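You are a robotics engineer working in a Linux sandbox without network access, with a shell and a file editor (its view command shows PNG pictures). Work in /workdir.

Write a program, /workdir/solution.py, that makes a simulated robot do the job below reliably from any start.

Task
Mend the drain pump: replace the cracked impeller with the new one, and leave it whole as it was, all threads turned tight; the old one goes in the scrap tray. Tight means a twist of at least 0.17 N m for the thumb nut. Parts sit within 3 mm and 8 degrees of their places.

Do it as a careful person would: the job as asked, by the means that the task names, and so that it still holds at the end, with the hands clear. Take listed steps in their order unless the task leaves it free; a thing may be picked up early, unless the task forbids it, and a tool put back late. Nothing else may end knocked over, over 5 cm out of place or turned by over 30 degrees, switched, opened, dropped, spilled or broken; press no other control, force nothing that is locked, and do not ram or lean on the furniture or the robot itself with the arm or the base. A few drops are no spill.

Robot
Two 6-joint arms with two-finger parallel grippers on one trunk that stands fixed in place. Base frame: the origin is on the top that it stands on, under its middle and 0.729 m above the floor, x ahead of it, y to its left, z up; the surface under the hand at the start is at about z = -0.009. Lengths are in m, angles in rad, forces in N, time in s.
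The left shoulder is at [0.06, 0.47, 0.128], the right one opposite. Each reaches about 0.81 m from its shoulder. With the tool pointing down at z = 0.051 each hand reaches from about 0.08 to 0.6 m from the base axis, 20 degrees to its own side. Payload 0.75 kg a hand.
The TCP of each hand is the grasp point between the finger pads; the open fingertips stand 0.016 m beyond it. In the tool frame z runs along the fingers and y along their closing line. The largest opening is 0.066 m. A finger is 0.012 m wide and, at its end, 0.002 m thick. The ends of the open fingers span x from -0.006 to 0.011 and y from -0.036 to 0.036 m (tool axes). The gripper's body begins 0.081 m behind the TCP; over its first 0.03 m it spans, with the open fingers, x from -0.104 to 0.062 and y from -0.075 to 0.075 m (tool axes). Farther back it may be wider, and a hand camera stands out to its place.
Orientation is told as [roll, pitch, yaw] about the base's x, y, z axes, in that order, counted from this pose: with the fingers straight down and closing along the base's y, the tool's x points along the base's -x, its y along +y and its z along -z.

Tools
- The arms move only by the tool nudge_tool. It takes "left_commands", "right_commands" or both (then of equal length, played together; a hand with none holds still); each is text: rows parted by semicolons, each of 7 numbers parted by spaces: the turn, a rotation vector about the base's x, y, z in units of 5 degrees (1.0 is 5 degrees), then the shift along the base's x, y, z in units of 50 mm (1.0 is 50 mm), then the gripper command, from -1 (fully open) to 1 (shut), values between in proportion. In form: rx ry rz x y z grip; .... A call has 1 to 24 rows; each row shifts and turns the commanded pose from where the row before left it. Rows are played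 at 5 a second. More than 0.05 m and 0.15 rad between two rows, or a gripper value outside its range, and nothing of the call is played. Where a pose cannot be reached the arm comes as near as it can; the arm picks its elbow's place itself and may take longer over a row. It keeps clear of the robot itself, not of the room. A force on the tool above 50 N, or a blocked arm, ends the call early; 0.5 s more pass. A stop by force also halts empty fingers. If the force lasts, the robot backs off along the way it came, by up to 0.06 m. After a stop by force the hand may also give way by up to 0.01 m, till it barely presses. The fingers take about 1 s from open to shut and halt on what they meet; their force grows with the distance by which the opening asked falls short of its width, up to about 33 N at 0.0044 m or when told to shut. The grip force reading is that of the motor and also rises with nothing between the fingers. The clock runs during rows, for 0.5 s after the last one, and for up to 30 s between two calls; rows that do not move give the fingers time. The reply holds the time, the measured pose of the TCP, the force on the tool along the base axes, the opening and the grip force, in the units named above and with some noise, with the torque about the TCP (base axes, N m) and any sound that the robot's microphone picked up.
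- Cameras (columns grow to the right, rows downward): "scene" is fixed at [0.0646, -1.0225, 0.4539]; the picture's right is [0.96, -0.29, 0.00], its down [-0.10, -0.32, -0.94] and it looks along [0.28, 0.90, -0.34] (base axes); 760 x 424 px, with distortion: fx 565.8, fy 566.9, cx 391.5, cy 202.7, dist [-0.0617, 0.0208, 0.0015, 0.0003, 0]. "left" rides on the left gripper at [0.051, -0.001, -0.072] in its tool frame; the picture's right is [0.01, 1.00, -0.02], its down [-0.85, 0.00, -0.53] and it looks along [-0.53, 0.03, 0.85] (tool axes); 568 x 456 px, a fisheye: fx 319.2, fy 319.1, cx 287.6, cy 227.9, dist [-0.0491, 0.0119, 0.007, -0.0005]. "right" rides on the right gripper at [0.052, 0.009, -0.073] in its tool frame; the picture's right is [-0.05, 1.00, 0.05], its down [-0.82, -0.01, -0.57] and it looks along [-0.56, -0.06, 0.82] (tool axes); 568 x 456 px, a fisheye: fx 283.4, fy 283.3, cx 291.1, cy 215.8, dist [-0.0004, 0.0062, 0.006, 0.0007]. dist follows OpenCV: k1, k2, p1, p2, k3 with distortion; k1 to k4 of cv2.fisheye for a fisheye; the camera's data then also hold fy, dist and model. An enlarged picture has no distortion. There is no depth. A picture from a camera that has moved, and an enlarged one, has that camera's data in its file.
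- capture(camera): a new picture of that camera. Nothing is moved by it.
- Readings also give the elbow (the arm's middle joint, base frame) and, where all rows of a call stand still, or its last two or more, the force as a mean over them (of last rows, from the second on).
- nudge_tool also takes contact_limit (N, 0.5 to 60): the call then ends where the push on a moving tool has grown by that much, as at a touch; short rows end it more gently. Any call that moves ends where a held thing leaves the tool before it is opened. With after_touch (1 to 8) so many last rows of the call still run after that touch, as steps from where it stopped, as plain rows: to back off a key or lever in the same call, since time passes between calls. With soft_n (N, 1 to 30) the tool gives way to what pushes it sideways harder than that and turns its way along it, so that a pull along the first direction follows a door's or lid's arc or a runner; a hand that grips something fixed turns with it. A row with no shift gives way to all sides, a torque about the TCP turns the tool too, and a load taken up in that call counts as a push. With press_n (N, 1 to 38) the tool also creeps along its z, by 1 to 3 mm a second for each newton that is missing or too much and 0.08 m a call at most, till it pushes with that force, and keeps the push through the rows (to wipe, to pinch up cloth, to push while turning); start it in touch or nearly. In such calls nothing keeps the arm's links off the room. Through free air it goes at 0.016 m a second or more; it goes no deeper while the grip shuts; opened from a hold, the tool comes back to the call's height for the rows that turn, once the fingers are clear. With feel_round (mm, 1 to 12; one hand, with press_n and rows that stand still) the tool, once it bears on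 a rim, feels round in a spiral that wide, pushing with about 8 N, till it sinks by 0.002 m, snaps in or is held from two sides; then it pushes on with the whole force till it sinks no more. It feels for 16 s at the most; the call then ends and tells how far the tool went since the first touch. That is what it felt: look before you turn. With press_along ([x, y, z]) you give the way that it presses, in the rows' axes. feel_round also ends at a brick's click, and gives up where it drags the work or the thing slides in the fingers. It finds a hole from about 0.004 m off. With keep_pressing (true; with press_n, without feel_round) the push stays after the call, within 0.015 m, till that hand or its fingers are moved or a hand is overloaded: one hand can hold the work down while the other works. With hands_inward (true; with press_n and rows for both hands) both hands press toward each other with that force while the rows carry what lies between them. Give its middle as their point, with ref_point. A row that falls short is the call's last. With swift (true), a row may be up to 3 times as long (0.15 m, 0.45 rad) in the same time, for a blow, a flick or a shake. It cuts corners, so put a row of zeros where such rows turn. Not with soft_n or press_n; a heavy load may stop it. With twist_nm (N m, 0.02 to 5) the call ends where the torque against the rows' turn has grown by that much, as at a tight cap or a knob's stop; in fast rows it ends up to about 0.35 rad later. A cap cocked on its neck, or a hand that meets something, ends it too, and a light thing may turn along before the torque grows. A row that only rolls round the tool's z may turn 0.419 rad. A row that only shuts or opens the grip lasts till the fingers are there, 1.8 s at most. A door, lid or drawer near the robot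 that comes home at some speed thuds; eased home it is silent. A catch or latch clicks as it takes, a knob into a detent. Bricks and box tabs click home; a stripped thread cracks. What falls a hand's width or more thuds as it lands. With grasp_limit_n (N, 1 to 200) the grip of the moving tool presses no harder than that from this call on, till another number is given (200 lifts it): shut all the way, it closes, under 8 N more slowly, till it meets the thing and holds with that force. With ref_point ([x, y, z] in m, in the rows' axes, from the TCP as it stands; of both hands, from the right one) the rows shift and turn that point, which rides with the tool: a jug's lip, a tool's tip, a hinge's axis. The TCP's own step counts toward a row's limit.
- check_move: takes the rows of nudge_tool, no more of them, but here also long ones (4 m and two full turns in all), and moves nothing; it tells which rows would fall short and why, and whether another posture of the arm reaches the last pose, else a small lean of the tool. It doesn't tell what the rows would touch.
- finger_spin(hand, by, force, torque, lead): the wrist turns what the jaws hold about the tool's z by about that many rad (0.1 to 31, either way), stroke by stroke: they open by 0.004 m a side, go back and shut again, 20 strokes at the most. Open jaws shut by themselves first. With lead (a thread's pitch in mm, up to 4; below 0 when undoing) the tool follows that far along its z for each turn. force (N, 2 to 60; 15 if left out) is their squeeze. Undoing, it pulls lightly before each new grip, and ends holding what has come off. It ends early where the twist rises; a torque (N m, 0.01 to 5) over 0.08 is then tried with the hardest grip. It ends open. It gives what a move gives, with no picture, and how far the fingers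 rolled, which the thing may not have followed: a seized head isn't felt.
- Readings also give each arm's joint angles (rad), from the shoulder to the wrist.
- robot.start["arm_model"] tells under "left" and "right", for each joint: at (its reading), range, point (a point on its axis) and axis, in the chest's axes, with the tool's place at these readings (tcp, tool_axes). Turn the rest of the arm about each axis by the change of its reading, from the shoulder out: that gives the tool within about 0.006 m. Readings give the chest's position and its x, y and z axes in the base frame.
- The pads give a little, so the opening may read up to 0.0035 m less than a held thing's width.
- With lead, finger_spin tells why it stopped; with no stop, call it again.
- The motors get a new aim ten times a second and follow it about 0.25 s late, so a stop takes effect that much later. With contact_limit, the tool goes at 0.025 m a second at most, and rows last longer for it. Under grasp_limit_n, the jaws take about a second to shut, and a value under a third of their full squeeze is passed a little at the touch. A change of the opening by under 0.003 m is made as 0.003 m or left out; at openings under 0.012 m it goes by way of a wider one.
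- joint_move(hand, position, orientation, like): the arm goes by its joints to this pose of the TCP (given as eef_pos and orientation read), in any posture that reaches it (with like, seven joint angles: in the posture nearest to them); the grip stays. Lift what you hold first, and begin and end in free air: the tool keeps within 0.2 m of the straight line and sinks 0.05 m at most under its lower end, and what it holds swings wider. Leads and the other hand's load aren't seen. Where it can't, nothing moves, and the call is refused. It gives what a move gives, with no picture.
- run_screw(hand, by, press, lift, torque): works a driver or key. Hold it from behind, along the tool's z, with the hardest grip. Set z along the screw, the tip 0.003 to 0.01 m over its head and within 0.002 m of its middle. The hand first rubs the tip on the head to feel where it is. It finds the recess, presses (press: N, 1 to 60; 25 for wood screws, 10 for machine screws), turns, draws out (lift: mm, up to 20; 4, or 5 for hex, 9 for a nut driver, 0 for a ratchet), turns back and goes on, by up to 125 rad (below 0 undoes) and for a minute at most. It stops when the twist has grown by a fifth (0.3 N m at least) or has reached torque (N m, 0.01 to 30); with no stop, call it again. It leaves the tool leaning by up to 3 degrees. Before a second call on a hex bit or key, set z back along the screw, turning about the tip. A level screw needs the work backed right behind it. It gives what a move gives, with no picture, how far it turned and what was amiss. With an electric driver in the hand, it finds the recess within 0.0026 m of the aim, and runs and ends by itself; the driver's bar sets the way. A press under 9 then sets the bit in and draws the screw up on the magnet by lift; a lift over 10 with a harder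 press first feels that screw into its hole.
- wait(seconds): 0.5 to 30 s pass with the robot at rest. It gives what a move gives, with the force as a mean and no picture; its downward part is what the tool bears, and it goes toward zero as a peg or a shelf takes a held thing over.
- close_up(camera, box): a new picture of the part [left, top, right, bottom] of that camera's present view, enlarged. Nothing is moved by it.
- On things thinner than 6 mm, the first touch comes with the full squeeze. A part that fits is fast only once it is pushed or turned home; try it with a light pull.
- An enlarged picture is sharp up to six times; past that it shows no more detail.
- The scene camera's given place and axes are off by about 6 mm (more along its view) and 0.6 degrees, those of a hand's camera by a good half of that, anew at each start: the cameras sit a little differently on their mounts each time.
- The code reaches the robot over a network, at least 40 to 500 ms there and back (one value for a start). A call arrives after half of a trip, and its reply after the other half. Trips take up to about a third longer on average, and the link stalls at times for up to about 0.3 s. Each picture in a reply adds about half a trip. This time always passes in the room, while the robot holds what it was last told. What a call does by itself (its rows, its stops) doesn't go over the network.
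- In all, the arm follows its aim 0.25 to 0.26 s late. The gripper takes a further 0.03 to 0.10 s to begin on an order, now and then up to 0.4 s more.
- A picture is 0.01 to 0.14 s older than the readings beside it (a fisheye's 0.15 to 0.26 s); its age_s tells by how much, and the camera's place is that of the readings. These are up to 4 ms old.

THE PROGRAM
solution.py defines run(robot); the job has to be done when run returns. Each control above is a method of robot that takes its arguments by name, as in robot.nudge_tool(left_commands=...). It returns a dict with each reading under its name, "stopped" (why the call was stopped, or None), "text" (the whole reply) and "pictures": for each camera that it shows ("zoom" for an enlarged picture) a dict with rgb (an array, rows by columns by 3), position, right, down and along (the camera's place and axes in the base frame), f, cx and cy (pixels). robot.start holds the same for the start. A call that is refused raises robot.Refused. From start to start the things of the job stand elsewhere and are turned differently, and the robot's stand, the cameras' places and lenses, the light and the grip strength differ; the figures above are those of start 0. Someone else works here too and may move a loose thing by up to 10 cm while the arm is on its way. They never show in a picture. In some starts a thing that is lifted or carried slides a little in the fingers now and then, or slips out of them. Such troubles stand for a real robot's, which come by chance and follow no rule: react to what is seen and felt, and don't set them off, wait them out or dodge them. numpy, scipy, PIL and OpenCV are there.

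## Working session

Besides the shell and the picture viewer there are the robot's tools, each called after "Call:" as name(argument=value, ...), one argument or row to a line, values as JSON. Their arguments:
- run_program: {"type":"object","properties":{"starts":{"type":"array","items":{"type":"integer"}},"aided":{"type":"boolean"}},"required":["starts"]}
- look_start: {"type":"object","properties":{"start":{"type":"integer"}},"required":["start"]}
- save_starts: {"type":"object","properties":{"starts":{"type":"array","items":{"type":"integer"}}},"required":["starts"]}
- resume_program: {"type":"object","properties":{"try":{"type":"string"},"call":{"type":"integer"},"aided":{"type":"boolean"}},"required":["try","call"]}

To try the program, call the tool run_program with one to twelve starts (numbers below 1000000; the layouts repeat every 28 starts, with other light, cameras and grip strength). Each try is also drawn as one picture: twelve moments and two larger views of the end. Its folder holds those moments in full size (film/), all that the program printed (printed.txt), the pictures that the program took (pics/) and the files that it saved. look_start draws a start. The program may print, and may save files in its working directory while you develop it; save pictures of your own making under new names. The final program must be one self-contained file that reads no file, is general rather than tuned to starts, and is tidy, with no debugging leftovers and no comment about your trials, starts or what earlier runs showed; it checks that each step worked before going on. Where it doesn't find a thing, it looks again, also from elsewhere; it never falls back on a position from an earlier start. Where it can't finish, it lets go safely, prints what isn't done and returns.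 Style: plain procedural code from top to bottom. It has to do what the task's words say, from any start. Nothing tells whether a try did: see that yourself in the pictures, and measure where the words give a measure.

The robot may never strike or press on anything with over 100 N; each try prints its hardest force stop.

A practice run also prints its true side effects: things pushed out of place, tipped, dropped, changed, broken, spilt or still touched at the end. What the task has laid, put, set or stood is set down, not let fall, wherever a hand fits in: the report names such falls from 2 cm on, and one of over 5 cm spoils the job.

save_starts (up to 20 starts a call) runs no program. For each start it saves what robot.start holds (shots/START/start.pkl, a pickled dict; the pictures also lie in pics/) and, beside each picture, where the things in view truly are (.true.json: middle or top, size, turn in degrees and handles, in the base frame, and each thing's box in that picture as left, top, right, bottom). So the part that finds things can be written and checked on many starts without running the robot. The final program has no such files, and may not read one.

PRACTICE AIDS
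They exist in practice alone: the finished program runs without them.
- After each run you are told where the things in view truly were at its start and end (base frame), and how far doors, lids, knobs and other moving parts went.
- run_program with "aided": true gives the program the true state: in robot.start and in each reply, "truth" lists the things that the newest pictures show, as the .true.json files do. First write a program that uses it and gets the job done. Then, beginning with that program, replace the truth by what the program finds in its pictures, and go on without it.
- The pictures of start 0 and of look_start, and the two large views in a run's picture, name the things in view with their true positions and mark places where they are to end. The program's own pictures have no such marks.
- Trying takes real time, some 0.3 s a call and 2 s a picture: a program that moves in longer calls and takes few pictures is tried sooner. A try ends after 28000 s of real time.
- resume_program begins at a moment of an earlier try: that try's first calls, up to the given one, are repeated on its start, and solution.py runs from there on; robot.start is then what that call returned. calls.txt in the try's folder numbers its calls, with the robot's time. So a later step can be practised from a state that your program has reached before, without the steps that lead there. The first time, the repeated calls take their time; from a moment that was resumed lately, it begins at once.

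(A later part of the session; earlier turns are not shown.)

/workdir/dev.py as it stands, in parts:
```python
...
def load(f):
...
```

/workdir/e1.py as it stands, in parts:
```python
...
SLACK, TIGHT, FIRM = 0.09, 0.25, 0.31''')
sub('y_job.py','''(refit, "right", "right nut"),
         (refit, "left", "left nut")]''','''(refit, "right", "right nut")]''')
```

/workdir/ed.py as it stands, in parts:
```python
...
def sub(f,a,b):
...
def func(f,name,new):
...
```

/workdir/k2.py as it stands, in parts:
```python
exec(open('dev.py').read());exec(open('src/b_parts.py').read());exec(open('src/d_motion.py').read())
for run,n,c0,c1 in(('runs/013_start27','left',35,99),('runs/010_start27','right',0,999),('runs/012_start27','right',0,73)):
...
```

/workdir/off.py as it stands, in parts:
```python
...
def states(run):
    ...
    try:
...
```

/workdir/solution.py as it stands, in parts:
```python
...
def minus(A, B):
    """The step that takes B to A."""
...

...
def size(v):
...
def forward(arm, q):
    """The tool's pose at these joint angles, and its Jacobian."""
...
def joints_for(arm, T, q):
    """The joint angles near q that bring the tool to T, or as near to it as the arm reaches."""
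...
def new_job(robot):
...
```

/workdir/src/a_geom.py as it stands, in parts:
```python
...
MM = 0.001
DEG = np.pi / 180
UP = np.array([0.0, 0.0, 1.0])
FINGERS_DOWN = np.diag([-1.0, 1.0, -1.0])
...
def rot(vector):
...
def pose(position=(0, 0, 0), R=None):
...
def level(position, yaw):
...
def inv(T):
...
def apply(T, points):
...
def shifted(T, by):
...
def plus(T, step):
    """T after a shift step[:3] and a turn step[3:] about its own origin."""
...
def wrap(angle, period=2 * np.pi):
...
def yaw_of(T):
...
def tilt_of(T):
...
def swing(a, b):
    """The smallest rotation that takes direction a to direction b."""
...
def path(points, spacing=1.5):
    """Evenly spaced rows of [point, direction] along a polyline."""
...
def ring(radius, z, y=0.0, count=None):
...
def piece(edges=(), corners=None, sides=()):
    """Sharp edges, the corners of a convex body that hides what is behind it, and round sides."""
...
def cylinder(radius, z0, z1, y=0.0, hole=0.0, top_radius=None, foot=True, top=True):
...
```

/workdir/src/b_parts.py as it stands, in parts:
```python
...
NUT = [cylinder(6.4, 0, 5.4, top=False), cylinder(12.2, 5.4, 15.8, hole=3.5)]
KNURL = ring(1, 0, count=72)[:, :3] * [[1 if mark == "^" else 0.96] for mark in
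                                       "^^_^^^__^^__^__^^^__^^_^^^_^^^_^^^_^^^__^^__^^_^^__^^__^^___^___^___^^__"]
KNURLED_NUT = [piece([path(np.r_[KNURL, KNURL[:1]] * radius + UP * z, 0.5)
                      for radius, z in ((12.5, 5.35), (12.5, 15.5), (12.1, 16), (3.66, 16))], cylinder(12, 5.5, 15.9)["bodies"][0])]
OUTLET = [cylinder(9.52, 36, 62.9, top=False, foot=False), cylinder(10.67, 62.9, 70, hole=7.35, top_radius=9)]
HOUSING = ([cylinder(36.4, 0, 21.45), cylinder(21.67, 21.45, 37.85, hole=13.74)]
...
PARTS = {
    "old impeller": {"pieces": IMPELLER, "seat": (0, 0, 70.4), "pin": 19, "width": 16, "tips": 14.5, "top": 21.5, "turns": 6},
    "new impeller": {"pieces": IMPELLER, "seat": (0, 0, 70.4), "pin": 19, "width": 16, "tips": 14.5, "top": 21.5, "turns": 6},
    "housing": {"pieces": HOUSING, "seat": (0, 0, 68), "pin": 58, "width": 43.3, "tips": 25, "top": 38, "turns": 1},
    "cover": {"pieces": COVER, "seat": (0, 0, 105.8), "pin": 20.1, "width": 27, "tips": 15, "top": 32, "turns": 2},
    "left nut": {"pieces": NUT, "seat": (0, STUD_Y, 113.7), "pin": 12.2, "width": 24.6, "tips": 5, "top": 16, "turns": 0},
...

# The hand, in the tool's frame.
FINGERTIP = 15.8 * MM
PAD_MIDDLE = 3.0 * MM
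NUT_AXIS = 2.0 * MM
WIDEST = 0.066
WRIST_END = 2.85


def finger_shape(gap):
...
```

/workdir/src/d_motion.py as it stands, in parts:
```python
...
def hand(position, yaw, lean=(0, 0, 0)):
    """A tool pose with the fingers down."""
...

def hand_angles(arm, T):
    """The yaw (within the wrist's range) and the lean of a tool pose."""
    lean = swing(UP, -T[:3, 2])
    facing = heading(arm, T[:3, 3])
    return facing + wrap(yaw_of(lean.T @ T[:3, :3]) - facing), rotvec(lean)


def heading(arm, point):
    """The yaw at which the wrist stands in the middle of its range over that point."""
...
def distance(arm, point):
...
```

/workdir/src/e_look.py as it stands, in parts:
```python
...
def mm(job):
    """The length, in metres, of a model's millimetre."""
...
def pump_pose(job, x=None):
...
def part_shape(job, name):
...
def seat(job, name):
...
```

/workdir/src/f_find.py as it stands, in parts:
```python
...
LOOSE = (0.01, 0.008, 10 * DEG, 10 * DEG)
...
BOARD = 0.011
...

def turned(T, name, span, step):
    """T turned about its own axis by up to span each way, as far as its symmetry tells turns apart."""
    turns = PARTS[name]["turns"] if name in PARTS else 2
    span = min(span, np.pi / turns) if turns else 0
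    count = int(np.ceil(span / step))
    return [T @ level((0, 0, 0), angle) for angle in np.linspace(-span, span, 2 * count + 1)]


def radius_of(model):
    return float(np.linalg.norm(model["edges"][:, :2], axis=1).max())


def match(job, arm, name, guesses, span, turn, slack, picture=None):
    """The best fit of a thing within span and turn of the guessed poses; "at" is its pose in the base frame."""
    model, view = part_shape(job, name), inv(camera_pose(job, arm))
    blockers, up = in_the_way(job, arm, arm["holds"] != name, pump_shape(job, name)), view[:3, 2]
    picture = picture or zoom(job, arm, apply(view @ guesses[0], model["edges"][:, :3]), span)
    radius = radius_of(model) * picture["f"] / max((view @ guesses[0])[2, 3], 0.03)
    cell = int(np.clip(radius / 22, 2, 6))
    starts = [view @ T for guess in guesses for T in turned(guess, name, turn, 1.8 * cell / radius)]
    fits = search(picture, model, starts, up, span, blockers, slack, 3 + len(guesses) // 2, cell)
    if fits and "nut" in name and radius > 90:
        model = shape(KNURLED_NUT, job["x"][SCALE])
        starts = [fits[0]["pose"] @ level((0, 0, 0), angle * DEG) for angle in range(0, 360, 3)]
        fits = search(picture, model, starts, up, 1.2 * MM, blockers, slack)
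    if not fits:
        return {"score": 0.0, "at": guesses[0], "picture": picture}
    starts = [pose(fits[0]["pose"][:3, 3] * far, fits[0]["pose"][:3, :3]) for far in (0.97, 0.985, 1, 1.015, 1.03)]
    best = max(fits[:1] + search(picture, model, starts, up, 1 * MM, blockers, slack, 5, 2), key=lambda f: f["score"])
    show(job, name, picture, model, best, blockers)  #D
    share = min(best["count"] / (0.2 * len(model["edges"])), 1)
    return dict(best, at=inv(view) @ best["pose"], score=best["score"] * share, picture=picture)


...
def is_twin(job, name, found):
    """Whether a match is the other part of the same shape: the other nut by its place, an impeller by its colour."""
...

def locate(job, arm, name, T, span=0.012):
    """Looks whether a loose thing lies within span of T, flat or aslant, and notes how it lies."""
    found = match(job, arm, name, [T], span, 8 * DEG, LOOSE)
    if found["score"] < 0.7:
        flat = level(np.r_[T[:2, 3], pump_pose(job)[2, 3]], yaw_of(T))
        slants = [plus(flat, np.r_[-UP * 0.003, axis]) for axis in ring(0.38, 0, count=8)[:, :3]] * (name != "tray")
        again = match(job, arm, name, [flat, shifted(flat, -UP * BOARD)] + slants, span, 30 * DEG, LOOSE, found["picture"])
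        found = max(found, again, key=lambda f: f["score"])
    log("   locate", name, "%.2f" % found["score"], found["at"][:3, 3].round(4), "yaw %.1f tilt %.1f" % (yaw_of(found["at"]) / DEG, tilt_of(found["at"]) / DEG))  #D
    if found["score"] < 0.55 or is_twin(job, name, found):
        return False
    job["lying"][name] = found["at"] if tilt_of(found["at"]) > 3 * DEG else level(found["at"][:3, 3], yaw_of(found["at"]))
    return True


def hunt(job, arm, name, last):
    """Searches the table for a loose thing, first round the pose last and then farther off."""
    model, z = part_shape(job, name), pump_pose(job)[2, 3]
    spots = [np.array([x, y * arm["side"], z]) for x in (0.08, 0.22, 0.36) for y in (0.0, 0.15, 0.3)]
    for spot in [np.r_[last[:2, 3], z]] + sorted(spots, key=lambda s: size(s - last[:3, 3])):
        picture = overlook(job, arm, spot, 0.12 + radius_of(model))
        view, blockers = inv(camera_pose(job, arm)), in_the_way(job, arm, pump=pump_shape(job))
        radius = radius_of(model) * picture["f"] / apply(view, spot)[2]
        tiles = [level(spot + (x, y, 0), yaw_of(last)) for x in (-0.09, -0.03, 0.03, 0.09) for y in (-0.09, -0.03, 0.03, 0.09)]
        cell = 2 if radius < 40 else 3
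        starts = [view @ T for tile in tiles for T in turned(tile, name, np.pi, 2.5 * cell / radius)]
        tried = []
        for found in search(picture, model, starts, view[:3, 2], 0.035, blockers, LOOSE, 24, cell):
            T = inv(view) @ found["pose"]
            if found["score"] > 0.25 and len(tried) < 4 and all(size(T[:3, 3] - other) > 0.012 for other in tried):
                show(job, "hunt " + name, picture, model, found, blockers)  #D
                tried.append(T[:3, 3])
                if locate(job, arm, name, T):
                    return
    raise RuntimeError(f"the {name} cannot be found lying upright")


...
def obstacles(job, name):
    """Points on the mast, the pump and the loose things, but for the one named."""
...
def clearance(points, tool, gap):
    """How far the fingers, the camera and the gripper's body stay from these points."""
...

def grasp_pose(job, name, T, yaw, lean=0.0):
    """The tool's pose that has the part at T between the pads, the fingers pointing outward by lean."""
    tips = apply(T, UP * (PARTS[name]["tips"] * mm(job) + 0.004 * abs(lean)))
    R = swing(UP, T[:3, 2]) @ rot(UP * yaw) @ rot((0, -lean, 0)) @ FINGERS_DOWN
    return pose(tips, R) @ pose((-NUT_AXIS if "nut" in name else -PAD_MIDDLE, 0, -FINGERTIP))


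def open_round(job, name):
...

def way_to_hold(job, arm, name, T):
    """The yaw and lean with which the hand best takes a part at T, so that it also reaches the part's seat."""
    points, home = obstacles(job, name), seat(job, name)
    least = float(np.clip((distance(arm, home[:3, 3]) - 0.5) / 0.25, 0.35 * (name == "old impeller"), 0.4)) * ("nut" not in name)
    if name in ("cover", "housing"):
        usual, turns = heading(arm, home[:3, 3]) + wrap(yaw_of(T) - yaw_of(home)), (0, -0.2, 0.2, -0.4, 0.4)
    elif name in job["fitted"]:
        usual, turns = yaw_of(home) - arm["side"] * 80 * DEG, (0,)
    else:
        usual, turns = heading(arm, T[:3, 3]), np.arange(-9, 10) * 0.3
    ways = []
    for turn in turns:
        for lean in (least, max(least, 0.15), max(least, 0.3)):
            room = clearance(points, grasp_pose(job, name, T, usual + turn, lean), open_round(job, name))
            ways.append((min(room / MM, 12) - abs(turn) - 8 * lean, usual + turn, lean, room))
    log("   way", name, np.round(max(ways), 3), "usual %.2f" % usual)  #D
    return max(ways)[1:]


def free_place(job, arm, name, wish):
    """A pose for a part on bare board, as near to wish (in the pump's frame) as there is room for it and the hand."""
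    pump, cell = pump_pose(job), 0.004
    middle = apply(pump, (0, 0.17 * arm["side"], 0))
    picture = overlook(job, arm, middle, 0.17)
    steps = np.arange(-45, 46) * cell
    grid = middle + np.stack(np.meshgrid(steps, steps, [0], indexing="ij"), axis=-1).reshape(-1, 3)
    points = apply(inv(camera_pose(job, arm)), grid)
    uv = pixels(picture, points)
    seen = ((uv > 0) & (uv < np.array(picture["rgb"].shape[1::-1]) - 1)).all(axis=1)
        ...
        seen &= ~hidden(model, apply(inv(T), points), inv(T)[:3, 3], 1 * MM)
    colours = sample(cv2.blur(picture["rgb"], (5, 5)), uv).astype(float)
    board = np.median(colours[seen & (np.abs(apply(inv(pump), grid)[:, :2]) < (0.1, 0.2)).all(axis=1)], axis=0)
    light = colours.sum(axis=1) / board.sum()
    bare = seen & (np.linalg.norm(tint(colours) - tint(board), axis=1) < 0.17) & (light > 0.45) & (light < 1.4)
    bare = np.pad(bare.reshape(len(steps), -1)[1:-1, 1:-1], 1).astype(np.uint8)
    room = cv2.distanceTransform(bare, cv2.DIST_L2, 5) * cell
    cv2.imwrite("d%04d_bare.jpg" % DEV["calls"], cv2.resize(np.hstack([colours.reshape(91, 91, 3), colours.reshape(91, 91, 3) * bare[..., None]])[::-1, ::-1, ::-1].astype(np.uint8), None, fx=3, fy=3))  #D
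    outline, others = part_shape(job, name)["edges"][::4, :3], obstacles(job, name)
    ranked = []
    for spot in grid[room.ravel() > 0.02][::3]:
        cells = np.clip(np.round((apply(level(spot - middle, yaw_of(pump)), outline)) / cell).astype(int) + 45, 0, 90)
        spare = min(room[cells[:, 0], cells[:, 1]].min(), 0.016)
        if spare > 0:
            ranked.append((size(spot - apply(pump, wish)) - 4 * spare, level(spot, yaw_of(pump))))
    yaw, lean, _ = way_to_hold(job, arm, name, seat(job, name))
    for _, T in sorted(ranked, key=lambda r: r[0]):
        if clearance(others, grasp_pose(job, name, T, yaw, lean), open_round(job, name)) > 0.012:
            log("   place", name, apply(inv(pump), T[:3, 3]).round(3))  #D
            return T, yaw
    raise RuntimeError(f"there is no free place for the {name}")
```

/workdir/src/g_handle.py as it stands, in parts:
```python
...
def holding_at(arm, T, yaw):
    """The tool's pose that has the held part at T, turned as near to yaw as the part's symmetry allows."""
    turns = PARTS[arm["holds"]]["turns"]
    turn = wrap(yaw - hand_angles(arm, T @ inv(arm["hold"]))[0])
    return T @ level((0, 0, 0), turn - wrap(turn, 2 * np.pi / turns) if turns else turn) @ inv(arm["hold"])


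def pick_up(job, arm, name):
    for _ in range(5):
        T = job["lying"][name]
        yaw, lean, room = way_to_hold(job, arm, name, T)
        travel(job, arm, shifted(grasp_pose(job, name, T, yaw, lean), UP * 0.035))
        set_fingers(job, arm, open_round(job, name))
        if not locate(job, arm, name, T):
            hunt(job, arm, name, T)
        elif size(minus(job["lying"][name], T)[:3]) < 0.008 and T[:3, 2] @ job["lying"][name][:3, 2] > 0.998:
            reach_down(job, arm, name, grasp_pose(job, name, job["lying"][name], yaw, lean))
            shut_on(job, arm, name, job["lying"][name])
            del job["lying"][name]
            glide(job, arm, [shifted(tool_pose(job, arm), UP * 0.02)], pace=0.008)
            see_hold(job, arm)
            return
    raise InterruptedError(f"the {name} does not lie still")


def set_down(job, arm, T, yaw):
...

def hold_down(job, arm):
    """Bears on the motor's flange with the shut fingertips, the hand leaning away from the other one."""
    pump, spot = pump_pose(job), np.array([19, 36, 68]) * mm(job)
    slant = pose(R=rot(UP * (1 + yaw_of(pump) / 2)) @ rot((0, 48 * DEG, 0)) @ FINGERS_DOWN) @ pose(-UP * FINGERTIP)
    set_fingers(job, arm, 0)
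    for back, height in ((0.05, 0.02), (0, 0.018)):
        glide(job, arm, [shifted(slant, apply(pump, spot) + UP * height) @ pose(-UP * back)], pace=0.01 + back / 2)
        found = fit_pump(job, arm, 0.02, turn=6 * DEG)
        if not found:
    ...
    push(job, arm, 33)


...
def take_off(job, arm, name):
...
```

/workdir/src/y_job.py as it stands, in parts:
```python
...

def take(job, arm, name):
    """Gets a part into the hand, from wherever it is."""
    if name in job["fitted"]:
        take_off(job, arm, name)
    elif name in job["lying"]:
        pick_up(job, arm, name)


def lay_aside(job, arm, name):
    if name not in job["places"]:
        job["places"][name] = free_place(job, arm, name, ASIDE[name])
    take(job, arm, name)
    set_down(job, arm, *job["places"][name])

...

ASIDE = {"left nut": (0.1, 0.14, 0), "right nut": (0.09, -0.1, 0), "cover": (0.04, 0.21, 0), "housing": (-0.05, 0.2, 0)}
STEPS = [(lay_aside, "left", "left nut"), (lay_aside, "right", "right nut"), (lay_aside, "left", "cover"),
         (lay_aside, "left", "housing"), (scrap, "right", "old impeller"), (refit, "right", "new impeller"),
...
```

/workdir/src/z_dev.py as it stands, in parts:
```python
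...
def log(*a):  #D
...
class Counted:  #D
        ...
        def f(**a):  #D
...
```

```bash
cd /workdir && cat ed.py mont.py lg.py | head -60; grep -h -A3 "hunt" runs/03[35]_start*/log.txt | grep locate | awk '{print $3,$4,$5}' | sed 's/\[.*//' | sort | uniq -c | awk '{printf "%s | ", $0} END {print ""}' | tr -s ' '; grep -h "locate .* nut" runs/03[35]_start*/log.txt | awk '{print $5}' | sort | tr '\n' ' '; ls runs/035_start71 | awk '$0>"d0229"' | head -50 | tr '\n' ' '
```

```text
import re
def sub(f,a,b):
    s=open('/workdir/src/'+f).read();assert s.count(a)==1,(f,a,s.count(a));open('/workdir/src/'+f,'w').write(s.replace(a,b))
def func(f,name,new):
    L=open('/workdir/src/'+f).read().split('\n')
    i=[k for k,l in enumerate(L) if l.startswith('def %s('%name)];assert len(i)==1,(f,name);i=i[0];j=i+1
    while j<len(L) and (not L[j] or L[j][0]==' '): j+=1
    if new:
        while not L[j-1]: j-=1
    L[i:j]=new.strip('\n').split('\n') if new else []
    open('/workdir/src/'+f,'w').write('\n'.join(L))
import sys
from PIL import Image, ImageDraw
# usage: mont.py out cols scale files...
out,cols,sc=sys.argv[1],int(sys.argv[2]),float(sys.argv[3])
fs=sys.argv[4:]
ims=[Image.open(f).convert('RGB') for f in fs]
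ims=[i.resize((int(i.width*sc),int(i.height*sc)),Image.LANCZOS) for i in ims]
w=max(i.width for i in ims);h=max(i.height for i in ims)
W=Image.new('RGB',(w*cols,h*((len(ims)+cols-1)//cols)))
for k,i in enumerate(ims):
    W.paste(i,(k%cols*w,k//cols*h))
    ImageDraw.Draw(W).text((k%cols*w+3,k//cols*h+3),fs[k].replace('runs/','').replace('pics/','')[-34:],fill=(255,255,0))
W.save(out,quality=90)
import sys,re,os
# lg.py RUN a b [regex] [width]
run,a,b=sys.argv[1],int(sys.argv[2]),int(sys.argv[3]);rx=re.compile(sys.argv[4] if len(sys.argv)>4 else '.');w=int(sys.argv[5]) if len(sys.argv)>5 else 190
n=0
for l in open(f'/workdir/runs/{run}/log.txt'):
    m=re.match(r'\[(\d+)\]',l)
    if m and a<=int(m.group(1))<=b and rx.search(l) and not re.search(r"TEXT \['stops so far: \d+'\]",l):
        l=re.sub(r'\s+',' ',l).replace('[ ','[').replace(' ]',']')
        print(l[:w]);n+=1
        if n>=150: print('...');break
 1 cover 0.89 | 1 housing 0.82 | 1 housing 0.85 | 1 new impeller 0.72 | 2 new impeller 0.79 | 3 new impeller 0.80 | 1 new impeller 0.81 | 2 new impeller 0.82 | 3 new impeller 0.83 | 3 new impeller 0.84 | 1 new impeller 0.85 | 2 new impeller 0.86 | 1 new impeller 0.87 | 2 new impeller 0.89 | 1 new impeller 0.91 | 1 old impeller 0.83 | 2 old impeller 0.84 | 1 right nut 0.00 | 1 right nut 0.13 | 1 right nut 0.19 | 2 right nut 0.20 | 1 right nut 0.21 | 1 right nut 0.23 | 1 right nut 0.24 | 5 right nut 0.25 | 2 right nut 0.26 | 2 right nut 0.27 | 1 right nut 0.28 | 1 right nut 0.29 | 5 right nut 0.30 | 4 right nut 0.31 | 5 right nut 0.32 | 5 right nut 0.33 | 2 right nut 0.34 | 3 right nut 0.35 | 4 right nut 0.36 | 2 right nut 0.37 | 3 right nut 0.38 | 1 right nut 0.45 | 1 right nut 0.47 | 1 right nut 0.50 | 1 right nut 0.54 | 1 right nut 0.56 | 1 right nut 0.61 | 1 right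 nut 0.62 | 3 tray 0.70 | 3 tray 0.72 | 1 tray 0.73 | 1 tray 0.74 | 1 tray 0.75 | 1 tray 0.76 | 2 tray 0.78 | 1 tray 0.79 | 1 tray 0.80 | 1 tray 0.81 | 1 tray 0.82 | 3 tray 0.84 | 1 tray 0.87 | 
0.00 0.07 0.13 0.16 0.19 0.20 0.20 0.21 0.23 0.24 0.25 0.25 0.25 0.25 0.25 0.26 0.26 0.27 0.27 0.28 0.29 0.30 0.30 0.30 0.30 0.30 0.31 0.31 0.31 0.31 0.32 0.32 0.32 0.32 0.32 0.33 0.33 0.33 0.33 0.33 0.34 0.34 0.35 0.35 0.35 0.36 0.36 0.36 0.36 0.37 0.37 0.38 0.38 0.38 0.45 0.47 0.50 0.54 0.56 0.61 0.62 0.80 0.81 0.82 0.82 0.82 0.82 0.82 0.83 0.83 0.83 0.83 0.84 0.84 0.84 0.84 0.84 0.84 0.84 0.85 0.85 0.85 0.85 0.85 0.85 0.86 0.86 0.86 0.86 0.86 0.86 0.86 0.86 0.86 0.86 0.86 0.86 0.86 0.87 0.87 0.87 0.87 0.87 0.87 0.87 0.88 0.88 0.89 0.89 0.89 0.89 0.89 0.89 0.89 0.89 0.89 0.89 0.89 0.90 0.90 0.90 0.90 0.91 0.91 0.91 0.91 0.91 0.92 0.92 0.92 0.92 0.92 0.92 0.92 0.93 0.93 0.95 d0229_042_right_nut.jpg d0240_043_pump.jpg d0241_044_right_nut.jpg d0242_045_right_nut.jpg d0244_046_hunt_right_nut.jpg d0245_047_right_nut.jpg d0245_048_right_nut.jpg d0245_049_hunt_right_nut.jpg d0246_050_right_nut.jpg d0246_051_right_nut.jpg d0246_052_hunt_right_nut.jpg d0247_053_right_nut.jpg d0247_054_right_nut.jpg d0247_055_hunt_right_nut.jpg d0248_056_right_nut.jpg d0248_057_right_nut.jpg d0250_058_hunt_right_nut.jpg d0251_059_right_nut.jpg d0251_060_right_nut.jpg d0251_061_hunt_right_nut.jpg d0252_062_right_nut.jpg d0252_063_right_nut.jpg d0252_064_hunt_right_nut.jpg d0253_065_right_nut.jpg d0253_066_right_nut.jpg d0255_067_hunt_right_nut.jpg d0256_068_right_nut.jpg d0256_069_right_nut.jpg d0256_070_hunt_right_nut.jpg d0257_071_right_nut.jpg d0257_072_right_nut.jpg d0257_073_hunt_right_nut.jpg d0258_074_right_nut.jpg d0258_075_right_nut.jpg d0258_076_hunt_right_nut.jpg d0259_077_right_nut.jpg d0259_078_right_nut.jpg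 d0261_079_hunt_right_nut.jpg d0262_080_right_nut.jpg d0262_081_right_nut.jpg d0262_082_hunt_right_nut.jpg d0263_083_right_nut.jpg d0263_084_right_nut.jpg d0263_085_hunt_right_nut.jpg d0264_086_right_nut.jpg d0264_087_right_nut.jpg d0264_088_hunt_right_nut.jpg d0265_089_right_nut.jpg d0265_090_right_nut.jpg d0267_091_hunt_right_nut.jpg 
```

```bash
cd /workdir && python3 lg.py 035_start71 228 400 'locate right nut 0\.[4-9]|TROUBLE' 150; cd runs/035_start71; python3 ../../mont.py ../../v/a.jpg 3 0.6 d0244_046* d0245_048* d0246_051* d0250_058* d0251_060* d0252_063*
```

```text
[230] TROUBLE right nut stopped in row 15 (right hand): the held thing left the tool; the commanded pose is now the measured one 
[253] locate right nut 0.47 [0.2964 -0.0249 -0.0048] yaw 11.4 tilt 27.9 
[285] locate right nut 0.56 [0.4808 -0.3712 -0.] yaw 14.2 tilt 6.2 
[292] locate right nut 0.50 [0.5906 -0.2521 -0.0023] yaw 14.1 tilt 3.0 
[293] locate right nut 0.62 [0.5628 -0.4042 -0.0168] yaw 12.0 tilt 24.1 
[294] TROUBLE right nut stopped in row 15 (right hand): the force on the tool passed its limit at 54 N (the readings are from after the stop); the com
[309] locate right nut 0.54 [0.5844 -0.4064 -0.0166] yaw 9.8 tilt 19.6 
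[312] locate right nut 0.45 [0.5877 -0.3006 0.004] yaw 10.3 tilt 23.9 
```

View /workdir/v/a.jpg

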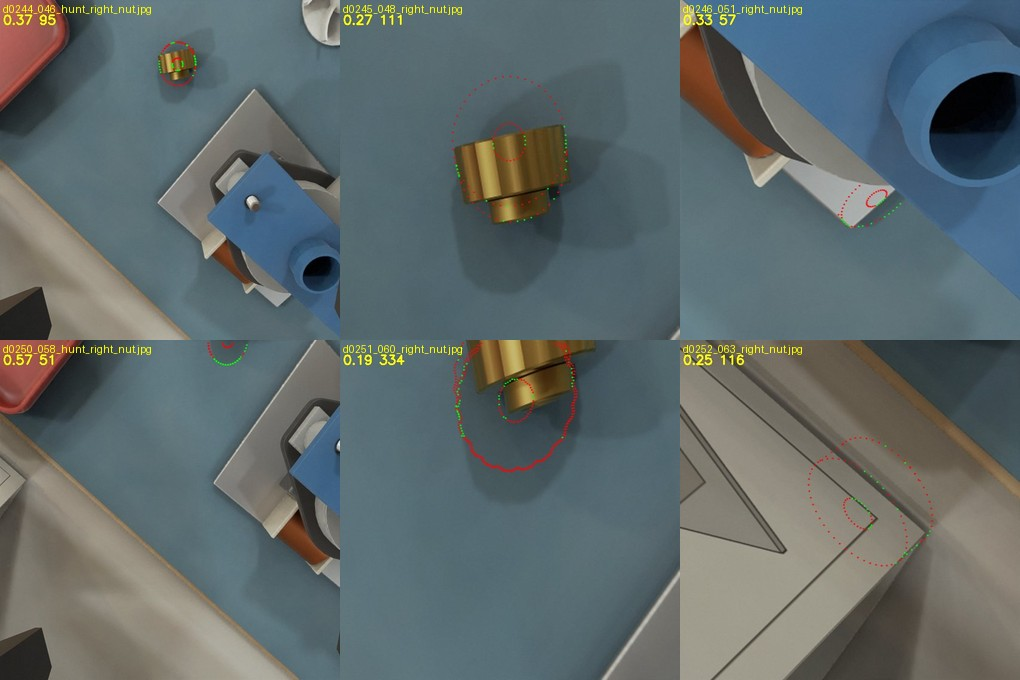

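```bash
cd /workdir && for n in "cover" "housing" "old impeller" "new impeller" "tray"; do echo -n "$n: "; grep -h "locate $n" runs/03[35]_start*/log.txt runs/028_start*/log.txt | sed "s/.*locate $n //" | awk '{print $1}' | sort | head -12 | tr '\n' ' '; echo; done; python3 - <<'E'
import pickle,numpy as np
np.set_printoptions(precision=3,suppress=True)
s=pickle.load(open('shots/0/start.pkl','rb'));print(np.array(s['arm_model']['right']['range']).tolist())
E
cat x2.py | head -30; cat sm.py
```

```text
cover: 0.03 0.87 0.88 0.88 0.89 0.89 0.90 0.90 0.90 0.90 0.90 0.91 
housing: 0.18 0.77 0.78 0.79 0.79 0.79 0.80 0.80 0.80 0.80 0.80 0.81 
old impeller: 0.79 0.79 0.80 0.80 0.81 0.81 0.81 0.81 0.82 0.82 0.82 0.82 
new impeller: 0.07 0.10 0.72 0.78 0.79 0.79 0.80 0.80 0.80 0.80 0.80 0.80 
tray: 0.00 0.29 0.63 0.70 0.70 0.70 0.70 0.70 0.71 0.71 0.71 0.72 
[[-3.05433, 3.05433], [-1.81514, 1.22173], [0.0, 0.0], [0.03491, 3.10669], [-3.05433, 3.05433], [-1.8326, 2.19911], [-3.05433, 3.05433]]
def run(robot):
    robot=Counted(robot);job=new_job(robot);arm=job['arms']['right'];arm['grip']=1.0;job['part']=None
    for way in (1,):
      for x in (0.13,0.17,0.2,0.23,0.26,0.29,0.33):
        ease(job,arm);a0=arm['side']*arm['q'][5];m0=arm['torque'][2]
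        try:
            play(job,arm,[arm['aim']+np.r_[0,0,0,0,0,arm['side']*way*.005*k] for k in range(1,25)],twist_nm=x)
            print(way,x,'no stop',round(a0,3),round(arm['side']*arm['q'][5],3),m0,arm['torque'][2]);break
        except InterruptedError as e:
            print(way,x,round(a0,3),round(arm['side']*arm['q'][5],3),m0,arm['torque'][2],str(e)[:60]);aim_anew(job,arm)
import sys,re,glob
for d in sorted(glob.glob(f'/workdir/runs/{sys.argv[1]}_start*'),key=lambda d:int(d.split('start')[1])):
    L=[re.sub(r'\s+',' ',l).replace('[ ','[') for l in open(d+'/log.txt')]
    P=[[float(v) for v in re.search(r'pump \[(.*)\]',l).group(1).split()] for l in L if re.search(r'CHECKPOINT (s|e)',l)]
    mv=['%d:%.0f/%.0f'%(i,1000*((b[0]-a[0])**2+(b[1]-a[1])**2)**.5,(b[3]-a[3])*57.3) for i,(a,b) in enumerate(zip(P,P[1:])) if abs(b[0]-a[0])+abs(b[1]-a[1])>.006 or abs(b[3]-a[3])>.06]
    chi=[float(re.search(r'chi (\S+)',l).group(1)) for l in L if ' learn ' in l and ' True ' in l]
    sc=lambda rx:min([float(m.group(1)) for l in L for m in [re.search(rx,l)] if m] or [9])
    print('==',d.split('/')[-1],'moves',mv,'chi',max(chi),'min scores pump %.2f seated %.2f locate %.2f'%(sc(r'_pump score (\S+)'),sc(r'seated \D+ (\d\.\d+)'),sc(r'locate \D+ (\d\.\d+)')),'pull',max([float(m.group(2)) for l in L for m in [re.search(r'drive \[\S+ \S+ ([\d.]+) .*newtons (\S+)',l)] if m] or [0]))
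    for l in L:
        if 'TIGHT' in l: print('    TIGHT',' '.join(l.split()[-8:]),end='')
    print()
    for l in L:
        if re.search('TROUBLE|heard|out of reach',l): print('   ',l[:130])
```

```bash
cd /workdir && python3 - <<'E'
from ed import *
sub('b_parts.py','''KNURL = ring(''','''NUT_FACES = np.array([0, 47, 90, 180]) * DEG
KNURL = ring(''')
sub('b_parts.py','''KNURLED_NUT = [piece([path(np.r_[KNURL, KNURL[:1]] * radius + UP * z, 0.5)
                      for radius, z in ((12.5, 5.35), (12.5, 15.5), (12.1, 16), (3.66, 16))], cylinder(12, 5.5, 15.9)["bodies"][0])]''',
'''KNURLED_NUT = [piece([path(np.r_[KNURL, KNURL[:1]] * radius + UP * z, 0.5)
                      for radius, z in ((12.5, 5.35), (12.5, 15.5), (12.1, 16), (3.66, 16))], cylinder(12, 5.5, 15.9)["bodies"][0]),
               NUT[0]]''')
func('f_find.py','turned','''
def turned(T, name, span, step):
    """T turned about its own axis by up to span each way, as far as its symmetry tells turns apart."""
    turns = PARTS[name]["turns"] if name in PARTS else 2
    span = min(span, np.pi / turns) if turns else 0
    count = int(np.ceil(span / step))
    return [T @ level((0, 0, 0), angle) for angle in np.linspace(-span, span, 2 * count + 1)]


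def spot_under(model, T):
    """The point under the middle of a thing at T that is level with its lowest point."""
    points = apply(T, model["edges"][:, :3])
    return np.r_[points[:, :2].mean(axis=0), points[:, 2].min()]


def resting(model, spot, R):
    return pose(spot - spot_under(model, pose(R=R)), R)


def on_any_face(job, name, T):
    """T and, for a nut, which tumbles when it falls, the other ways in which it may lie there."""
    model = part_shape(job, name)
    return [T] + [resting(model, spot_under(model, T), rot(UP * yaw * DEG) @ rot((0, tilt, 0)))
                  for tilt in NUT_FACES if "nut" in name for yaw in range(0, 360, 15 if 0 < tilt < 3 else 360)]
''')
sub('f_find.py','''share = min(best["count"] / (0.2 * len(model["edges"])), 1)''','''share = min(best["count"] / max(0.2 * len(model["edges"]), 60), 1)''')
func('f_find.py','locate','''
def locate(job, arm, name, T, span=0.012):
    """Looks whether a loose thing lies within span of T, and notes how it lies."""
    found = match(job, arm, name, on_any_face(job, name, T), span, 8 * DEG, LOOSE)
    if found["score"] < 0.7:
        flat = level(np.r_[T[:2, 3], pump_pose(job)[2, 3]], yaw_of(T))
        slants = [plus(flat, np.r_[-UP * 0.003, axis]) for axis in ring(0.38, 0, count=8)[:, :3]] * (name != "tray")
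        again = match(job, arm, name, [flat, shifted(flat, -UP * BOARD)] + slants, span, 30 * DEG, LOOSE, found["picture"])
        found = max(found, again, key=lambda f: f["score"])
    log("   locate", name, "%.2f" % found["score"], found["at"][:3, 3].round(4), "yaw %.1f tilt %.1f" % (yaw_of(found["at"]) / DEG, tilt_of(found["at"]) / DEG), "floor %.1f" % (1000 * (spot_under(part_shape(job, name), found["at"])[2] - pump_pose(job)[2, 3])))  #D
    if found["score"] < (0.55 if name == "tray" else 0.62) or is_twin(job, name, found):
        return False
    job["lying"][name] = found["at"] if tilt_of(found["at"]) > 3 * DEG else level(found["at"][:3, 3], yaw_of(found["at"]))
    return True
''')
sub('f_find.py','''        tiles = [level(spot + (x, y, 0), yaw_of(last)) for x in (-0.09, -0.03, 0.03, 0.09) for y in (-0.09, -0.03, 0.03, 0.09)]
        cell = 2 if radius < 40 else 3
        starts = [view @ T for tile in tiles for T in turned(tile, name, np.pi, 2.5 * cell / radius)]
''','''        cell, tiles = 2 if radius < 40 else 3, (-0.09, -0.03, 0.03, 0.09)
        ways = [T for face in on_any_face(job, name, level(spot, yaw_of(last))) for T in turned(face, name, np.pi, 2.5 * cell / radius)]
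        starts = [view @ shifted(T, (x, y, 0)) for x in tiles for y in tiles for T in ways]
''')
sub('f_find.py','''    raise RuntimeError(f"the {name} cannot be found lying upright")''','''    raise RuntimeError(f"the {name} cannot be found lying so that it can be taken")''')
func('f_find.py','grasp_pose','''
def fallen(name, T):
    return "nut" in name and tilt_of(T) > 30 * DEG


def grasp_pose(job, name, T, yaw, lean=0.0):
    """The tool's pose that has the part at T between the pads, the fingers pointing outward by lean."""
    R = rot(UP * yaw) @ rot((0, -lean, 0)) @ FINGERS_DOWN
    if fallen(name, T):
        tips = apply(T, UP * 10.6 * mm(job)) + R[:, 2] * 3.5 * MM
        tips[2] = max(tips[2], spot_under(part_shape(job, name), T)[2] + (2 + 7 * abs(lean)) * MM)
    else:
        tips, R = apply(T, UP * (PARTS[name]["tips"] * mm(job) + 0.004 * abs(lean))), swing(UP, T[:3, 2]) @ R
    return pose(tips, R) @ pose((-NUT_AXIS if "nut" in name else -PAD_MIDDLE, 0, -FINGERTIP))
''')
func('f_find.py','way_to_hold','''
def outward_leans(arm, point, yaw):
    """The leans at that yaw with which the fingers point away from the shoulder and the hand stays off the table."""
    return np.linspace(0, 0.66, 5) * np.sign(np.cos(yaw - heading(arm, point)))


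def way_to_right(job, arm, name, T):
    """The yaw and lean with which the hand takes a fallen nut across its knurl, leaning over toward its top."""
    points, facing, top = obstacles(job, name), heading(arm, T[:3, 3]), np.arctan2(T[1, 2], T[0, 2])
    turns = np.arange(-9, 10) * 0.3 if tilt_of(T) > 160 * DEG else wrap(top - facing + np.array([0, np.pi]))
    ways = []
    for turn in turns[np.abs(turns) < WRIST_END]:
        for lean in outward_leans(arm, T[:3, 3], facing + turn):
            grasp = grasp_pose(job, name, T, facing + turn, lean)
            room = clearance(points, grasp, open_round(job, name))
            ways.append((min(room / MM, 12) + 8 * tilt_of(inv(grasp) @ T) - abs(np.sin(turn)) - abs(turn) / 2, facing + turn, lean))
    log("   way", name, np.round(max(ways), 3), "facing %.2f" % facing)  #D
    return max(ways)[1:]


def way_to_hold(job, arm, name, T):
    """The yaw and lean with which the hand best takes a part at T, so that it also reaches the part's seat."""
    points, home = obstacles(job, name), seat(job, name)
    far = max(distance(arm, home[:3, 3]) * ("nut" not in name), (distance(arm, T[:3, 3]) - 0.02) * (name not in job["fitted"]))
    least = float(np.clip((far - 0.5) / 0.25, 0.35 * (name == "old impeller"), 0.4))
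    if name in ("cover", "housing"):
        usual, turns = heading(arm, home[:3, 3]) + wrap(yaw_of(T) - yaw_of(home)), (0, -0.2, 0.2, -0.4, 0.4)
    elif name in job["fitted"]:
        usual, turns = yaw_of(home) - arm["side"] * 80 * DEG, (0,)
    else:
        usual, turns = heading(arm, T[:3, 3]), np.arange(-9, 10) * 0.3
    ways = []
    for turn in turns:
        for lean in (least, max(least, 0.15), max(least, 0.3)):
            room = clearance(points, grasp_pose(job, name, T, usual + turn, lean), open_round(job, name))
            ways.append((min(room / MM, 12) - abs(turn) - 8 * lean, usual + turn, lean))
    log("   way", name, np.round(max(ways), 3), "usual %.2f" % usual)  #D
    return max(ways)[1:]
''')
sub('f_find.py','yaw, lean, _ = way_to_hold','yaw, lean = way_to_hold')
sub('g_handle.py','yaw, lean, _ = way_to_hold','yaw, lean = way_to_hold')
sub('g_handle.py','yaw, lean, room = way_to_hold(job, arm, name, T)','yaw, lean = way_to_right(job, arm, name, T) if fallen(name, T) else way_to_hold(job, arm, name, T)')
sub('g_handle.py','''    turn = wrap(yaw - hand_angles(arm, T @ inv(arm["hold"]))[0])''','''    turn = wrap(yaw_of(inv(T) @ level((0, 0, 0), yaw)) - yaw_of(inv(arm["hold"])))''')
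sub('g_handle.py','''def hold_down(''','''def tip_back(job, arm):
    """Sets the held nut down in its place as nearly upright as the hand can lean."""
    name = arm["holds"]
    model, points, spot = part_shape(job, name), obstacles(job, name), job["places"][name][0][:3, 3]
    ways = []
    for turn in np.arange(-9, 10) * 0.3:
        yaw = heading(arm, spot) + turn
        for lean in outward_leans(arm, spot, yaw):
            T = resting(model, spot, rot(UP * yaw) @ rot((0, -lean, 0)) @ FINGERS_DOWN @ arm["hold"][:3, :3])
            room = clearance(points, T @ inv(arm["hold"]), open_round(job, name))
            ways.append((min(room / MM, 12) - 8 * tilt_of(T) - abs(np.sin(turn)), T, yaw))
    best = max(ways, key=lambda way: way[0]); log("   tip back %.2f tilt %.0f yaw %.2f facing %.2f" % (best[0], tilt_of(best[1]) / DEG, best[2], heading(arm, spot)))  #D
    set_down(job, arm, *max(ways, key=lambda way: way[0])[1:])


def hold_down(''')
func('y_job.py','take','''
def take(job, arm, name):
    """Gets a part into the hand, from wherever it is; a nut has to stand straight between the fingers."""
    if name in job["fitted"]:
        take_off(job, arm, name)
    for _ in range(7):
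        if name in job["lying"]:
            pick_up(job, arm, name)
        if "nut" not in name or tilt_of(arm["hold"]) > 170 * DEG:
            return
        tip_back(job, arm)
    raise RuntimeError(f"the {name} cannot be stood upright")
''')
E
grep -h "way .* nut" runs/03[35]_start*/log.txt | sed 's/\[ */[/g' | awk '{print $7}' | sort | uniq -c
cat > x3.py <<'E'
STEPS=STEPS[:2]
E
python3 build.py resume=035_start71:r1.1 x3.py
```

```text
    135 0.
      1 0.3
resume at call 230 r1.1
```

```bash
cd /workdir && grep "way .* nut" runs/03[35]_start*/log.txt | sed 's/\[ */[/g' | awk '$7=="0.3"' | cut -c1-120; python3 - <<'E'
import pickle,numpy as np,glob,types
import solution as S
r=types.SimpleNamespace(start=pickle.load(open('shots/0/start.pkl','rb')))
job=S.new_job(r);arm=job['arms']['right']
for z in (0.02,0.06,0.17):
  out=[]
  for d in (0.5,0.52,0.54,0.56,0.58,0.6,0.62,0.65,0.68):
    p=np.r_[arm['shoulder'][:2]+d*np.array([np.cos(1),np.sin(1)]),z]
    for lean in np.arange(0,0.9,0.02):
        T=S.pose(p,S.rot(S.UP*1)@S.rot((0,-lean,0))@S.FINGERS_DOWN)
        q=S.joints_for(arm,T,np.array([1,0.3,1.3,0,1.6,0]))
        if S.size(S.minus(S.forward(arm,q)[0],T))<0.002: break
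    out.append('%.2f:%.2f'%(d,lean))
  print(z,*out)
D={}
for f in glob.glob('runs/03[35]_start*/states.pkl'):
    f=open(f,'rb')
    while True:
        try: c,tag,j=pickle.load(f)
        except EOFError: break
        if tag=='s5':
            for n,T in j['lying'].items(): D.setdefault(n,[]).append(S.distance(j['arms']['left' if n in('left nut','cover','housing') else 'right'],T[:3,3]))
print({k:(round(min(v),3),round(max(v),3)) for k,v in D.items()})
E
```

```text
runs/033_start0/log.txt:[631]    way right nut [8.7   1.75  0.3   0.014] usual 0.85
0.02 0.50:0.00 0.52:0.00 0.54:0.00 0.56:0.00 0.58:0.00 0.60:0.02 0.62:0.12 0.65:0.26 0.68:0.42
0.06 0.50:0.00 0.52:0.00 0.54:0.00 0.56:0.00 0.58:0.00 0.60:0.06 0.62:0.16 0.65:0.30 0.68:0.46
0.17 0.50:0.00 0.52:0.00 0.54:0.00 0.56:0.04 0.58:0.14 0.60:0.22 0.62:0.32 0.65:0.46 0.68:0.60
{'new impeller': (0.235, 0.412), 'tray': (0.254, 0.439), 'left nut': (0.332, 0.475), 'right nut': (0.232, 0.521), 'cover': (0.281, 0.418), 'housing': (0.26, 0.418), 'old impeller': (0.25, 0.435)}
```

```bash
cd /workdir && python3 - <<'E'
from ed import *
sub('f_find.py','(distance(arm, T[:3, 3]) - 0.02) * (name not in job["fitted"]))','distance(arm, T[:3, 3]) - 0.07)')
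sub('y_job.py','> 170 * DEG','> 160 * DEG')
sub('f_find.py','''def free_place(job, arm, name, wish):
    """A pose for a part on bare board, as near to wish (in the pump's frame) as there is room for it and the hand."""''','''def bare_places(job, arm, name, wish):
    """Poses for a part on bare board, those nearest to wish (in the pump's frame) first."""''')
sub('f_find.py','''    outline, others = part_shape(job, name)["edges"][::4, :3], obstacles(job, name)
    ranked = []''','''    outline, ranked = part_shape(job, name)["edges"][::4, :3], []''')
sub('f_find.py','''    yaw, lean = way_to_hold(job, arm, name, seat(job, name))
    for _, T in sorted(ranked, key=lambda r: r[0]):
        if clearance(others,''','''    return [T for _, T in sorted(ranked, key=lambda r: r[0])]


def free_place(job, arm, name, wish):
    """A pose for a part near wish, with room for the hand, and the hand's yaw there."""
    yaw, lean = way_to_hold(job, arm, name, seat(job, name))
    points = obstacles(job, name)
    for T in bare_places(job, arm, name, wish):
        if clearance(points,''')
func('g_handle.py','tip_back','''
def tip_back(job, arm):
    """Sets the held nut down as nearly upright as the hand can lean."""
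    name = arm["holds"]
    model, points = part_shape(job, name), obstacles(job, name)
    lean = float(np.clip(np.arctan2(-arm["hold"][0, 2], -arm["hold"][2, 2]), -STEEPEST, STEEPEST))
    for place in bare_places(job, arm, name, ASIDE[name]):
        for turn in (0, -0.5, 0.5, -1, 1) if lean > 0 else (-2.6, 2.6, -2.1, 2.1):
            yaw = heading(arm, place[:3, 3]) + turn
            T = resting(model, place[:3, 3], leaning(yaw, lean) @ arm["hold"][:3, :3])
            if clearance(points, T @ inv(arm["hold"]), open_round(job, name)) > 0.012:
                log("   tip back tilt %.0f turn %.2f lean %.2f" % (tilt_of(T) / DEG, turn, lean), place[:3, 3])  #D
                set_down(job, arm, T, yaw)
                return
    raise RuntimeError(f"there is no room to stand the {name} upright")
''')
sub('b_parts.py','''WRIST_END = 2.85
''','''WRIST_END = 2.85
STEEPEST = 38 * DEG
''')
sub('d_motion.py','''def hand_angles(''','''def leaning(yaw, lean):
    """The tool's axes with the fingers pointing toward yaw by lean."""
    return rot(UP * yaw) @ rot((0, -lean, 0)) @ FINGERS_DOWN


def hand_angles(''')
sub('f_find.py','R = rot(UP * yaw) @ rot((0, -lean, 0)) @ FINGERS_DOWN\n','R = leaning(yaw, lean)\n')
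sub('g_handle.py','pose(R=rot(UP * (1 + yaw_of(pump) / 2)) @ rot((0, 48 * DEG, 0)) @ FINGERS_DOWN)','pose(R=leaning(1 + yaw_of(pump) / 2, -48 * DEG))')
func('f_find.py','outward_leans','')
sub('f_find.py','for lean in outward_leans(arm, T[:3, 3], facing + turn):','for lean in np.linspace(0, STEEPEST, 5) * np.sign(np.cos(turn)):')
sub('y_job.py','''ASIDE = {"left nut": (0.1, 0.14, 0), "right nut": (0.09, -0.1, 0), "cover": (0.04, 0.21, 0), "housing": (-0.05, 0.2, 0)}
''','')
sub('b_parts.py','''
# The hand, in''','''
# Where the parts are best laid aside, in the pump's frame.
ASIDE = {"left nut": (0.1, 0.14, 0), "right nut": (0.09, -0.1, 0), "cover": (0.04, 0.21, 0), "housing": (-0.05, 0.2, 0)}

# The hand, in''')
E
python3 build.py resume=035_start71:r1.1 x3.py; python3 - <<'E'
import solution as S,numpy as np
for tilt in (47,90,180):
  for s in (1,-1):
    T=S.pose(R=S.rot((0,tilt*S.DEG,0)));g=S.pose(R=S.leaning(np.pi*(s>0),s*0.66));h=S.inv(g)@T
    lean=float(np.clip(np.arctan2(-h[0,2],-h[2,2]),-.66,.66));print(tilt,s,lean,S.tilt_of(S.leaning(0,lean)@h[:3,:3])/S.DEG)
E
```

```text
resume at call 230 r1.1
47 1 -0.16030474843733494 8.537736462515939e-07
47 -1 0.16030474843733494 8.537736462515939e-07
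90 1 -0.66 14.369571042731346
90 -1 0.66 14.369571042731346
180 1 -0.66 104.36957104273132
180 -1 0.66 104.36957104273132
```

Call:
resume_program(
  try="035_start71",
  call=230,
)

```text
start 71: the program ran to its end; ended at 491 s after 88 calls; force stops 0; side effects: none; picture: runs/036_start71/film.png
truly, at the start (base frame, m): new impeller middle [0.125, -0.074, 0.013], turned 125.0 degrees; pump housing middle [0.203, 0.023, 0.087], turned -70.0 degrees; inlet cover middle [0.218, 0.029, 0.121], turned -70.0 degrees; thumb nut middle [0.201, 0.076, 0.121], turned -70.0 degrees; thumb nut middle [0.235, -0.019, 0.121], turned -70.0 degrees; scrap top [0.342, -0.198, 0.007], turned 97.0 degrees; scrap tray middle [0.342, -0.198, 0.014], turned 97.0 degrees; pump motor middle [0.223, 0.03, 0.064], turned -70.0 degrees; pump repair board middle [0.219, 0.013, -0.003], turned -78.0 degrees; leaflet middle [0.542, -0.289, 0.124], turned -79.0 degrees; iron heat dial middle [0.708, 0.121, 0.23], turned to 0.0 degrees (shut 0.0, open 270.0); iron middle [0.704, 0.135, 0.226], turned -78.0 degrees; gloss black can middle [0.336, 0.528, 0.086], turned 124.0 degrees
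truly, at the end (base frame, m): new impeller middle [0.125, -0.074, 0.013], turned 125.0 degrees; pump housing middle [0.203, 0.023, 0.087], turned -71.0 degrees; inlet cover middle [0.218, 0.028, 0.121], turned -71.0 degrees; thumb nut middle [0.263, 0.191, 0.01], turned -173.0 degrees; thumb nut middle [0.338, 0.01, 0.01], turned 108.0 degrees; scrap top [0.342, -0.198, 0.007], turned 97.0 degrees; scrap tray middle [0.342, -0.198, 0.014], turned 97.0 degrees; gloss black can middle [0.336, 0.528, 0.086], turned 124.0 degrees; pump motor middle [0.223, 0.03, 0.064], turned -71.0 degrees; leaflet middle [0.542, -0.289, 0.124], turned -79.0 degrees; pump repair board middle [0.22, 0.013, -0.003], turned -78.0 degrees; empty jar middle [-0.172, 0.34, 0.049], turned 50.0 degrees
truly, parts that move: iron heat dial turns from 0 (shut) to 270 (open) degrees: 0 at the start, 0 to 0 on the way, 0 at the end
Interrupted at the right nut: row 1 steps farther than a row can; nothing moved
The new impeller is in, the pump is closed with both nuts tight, and the old impeller lies in the tray.
```

```bash
cd /workdir && python3 lg.py 036_start71 228 400 'locate|TROUBLE|way|tip back|shut|hold|set down|TEXT' 150; cd runs/036_start71; python3 ../../mont.py ../../v/a.jpg 4 0.45 $(ls d*right_nut.jpg | tail -n +3 | head -12)
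```

```text
[231] TROUBLE right nut row 1 steps farther than a row can; nothing moved 
[246] locate right nut 0.79 [0.2494 -0.0892 0.0237] yaw -109.3 tilt 88.8 floor 6.7 
[246] way right nut [29.85 1.234 0.663] facing 1.11 
[249] locate right nut 0.39 [0.2439 -0.1061 0.0006] yaw 95.5 tilt 11.1 floor -5.9 
[253] locate right nut 0.73 [0.2474 -0.091 0.021] yaw -109.4 tilt 90.7 floor 3.7 
[253] way right nut [29.599 1.232 0.663] facing 1.11 
[256] locate right nut 0.84 [0.2499 -0.0913 0.0127] yaw 70.5 tilt 89.5 floor -4.3 
[256] way right nut [27.67 1.228 0.497] facing 1.11 
[258] locate right nut 0.80 [0.2504 -0.0911 0.0134] yaw 70.4 tilt 89.6 floor -3.7 
[264] * shut right tip [-21.3 -127.7 6.6] lean [16.4 21.7] F [-1.5 0.9 4.9] M [0.02 0.05 0.01] gap 0.0214 lead [-9. 12. 7. 6. 1. -13.] 
[266] hold right nut [-0.3 -0.9 0.2 -9.9 0.6 -11.3] 
[268] tip back tilt 23 turn 2.60 lean -0.66 [0.2749 -0.1071 0.0052] 
[271] hold right nut [0.1 0. 1.2 2.5 32.1 -1.5] 
[279] set down [0.5 0.9 -2.] 
[282] locate right nut 0.67 [0.2699 -0.1077 0.0029] yaw -128.7 tilt 3.5 floor -2.7 
[282] way right nut [8.7 1.946 0.3] usual 1.05 
[285] locate right nut 0.08 [0.2617 -0.0989 0.0124] yaw 19.4 tilt 88.7 floor -4.6 
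[289] locate right nut 0.74 [0.3359 -0.0482 0.0062] yaw -128.7 tilt 1.0 floor 0.9 
[289] way right nut [8.1 2.492 0.3] usual 0.99 
[292] locate right nut 0.88 [0.3392 -0.0475 0.0061] yaw -121.7 tilt 0.1 floor 0.8 
[299] * shut right tip [81.3 -107.1 7.8] lean [-9.3 13.8] F [0.1 -0.4 0.8] M [-0.01 -0.04 -0.07] gap 0.023 lead [-5. 14. 9. 9. -3. -12.] 
[301] hold right nut [0.5 0.9 -0.5 23.7 -8.5 -9.8] 
[303] hold right nut [-0. 0. 0. -0.9 -1.2 0.4] 
[310] set down [-0.5 0.9 1.4] 
[313] locate right nut 0.91 [0.3508 0.0061 0.0065] yaw -162.6 tilt 0.3 floor 1.3 
```

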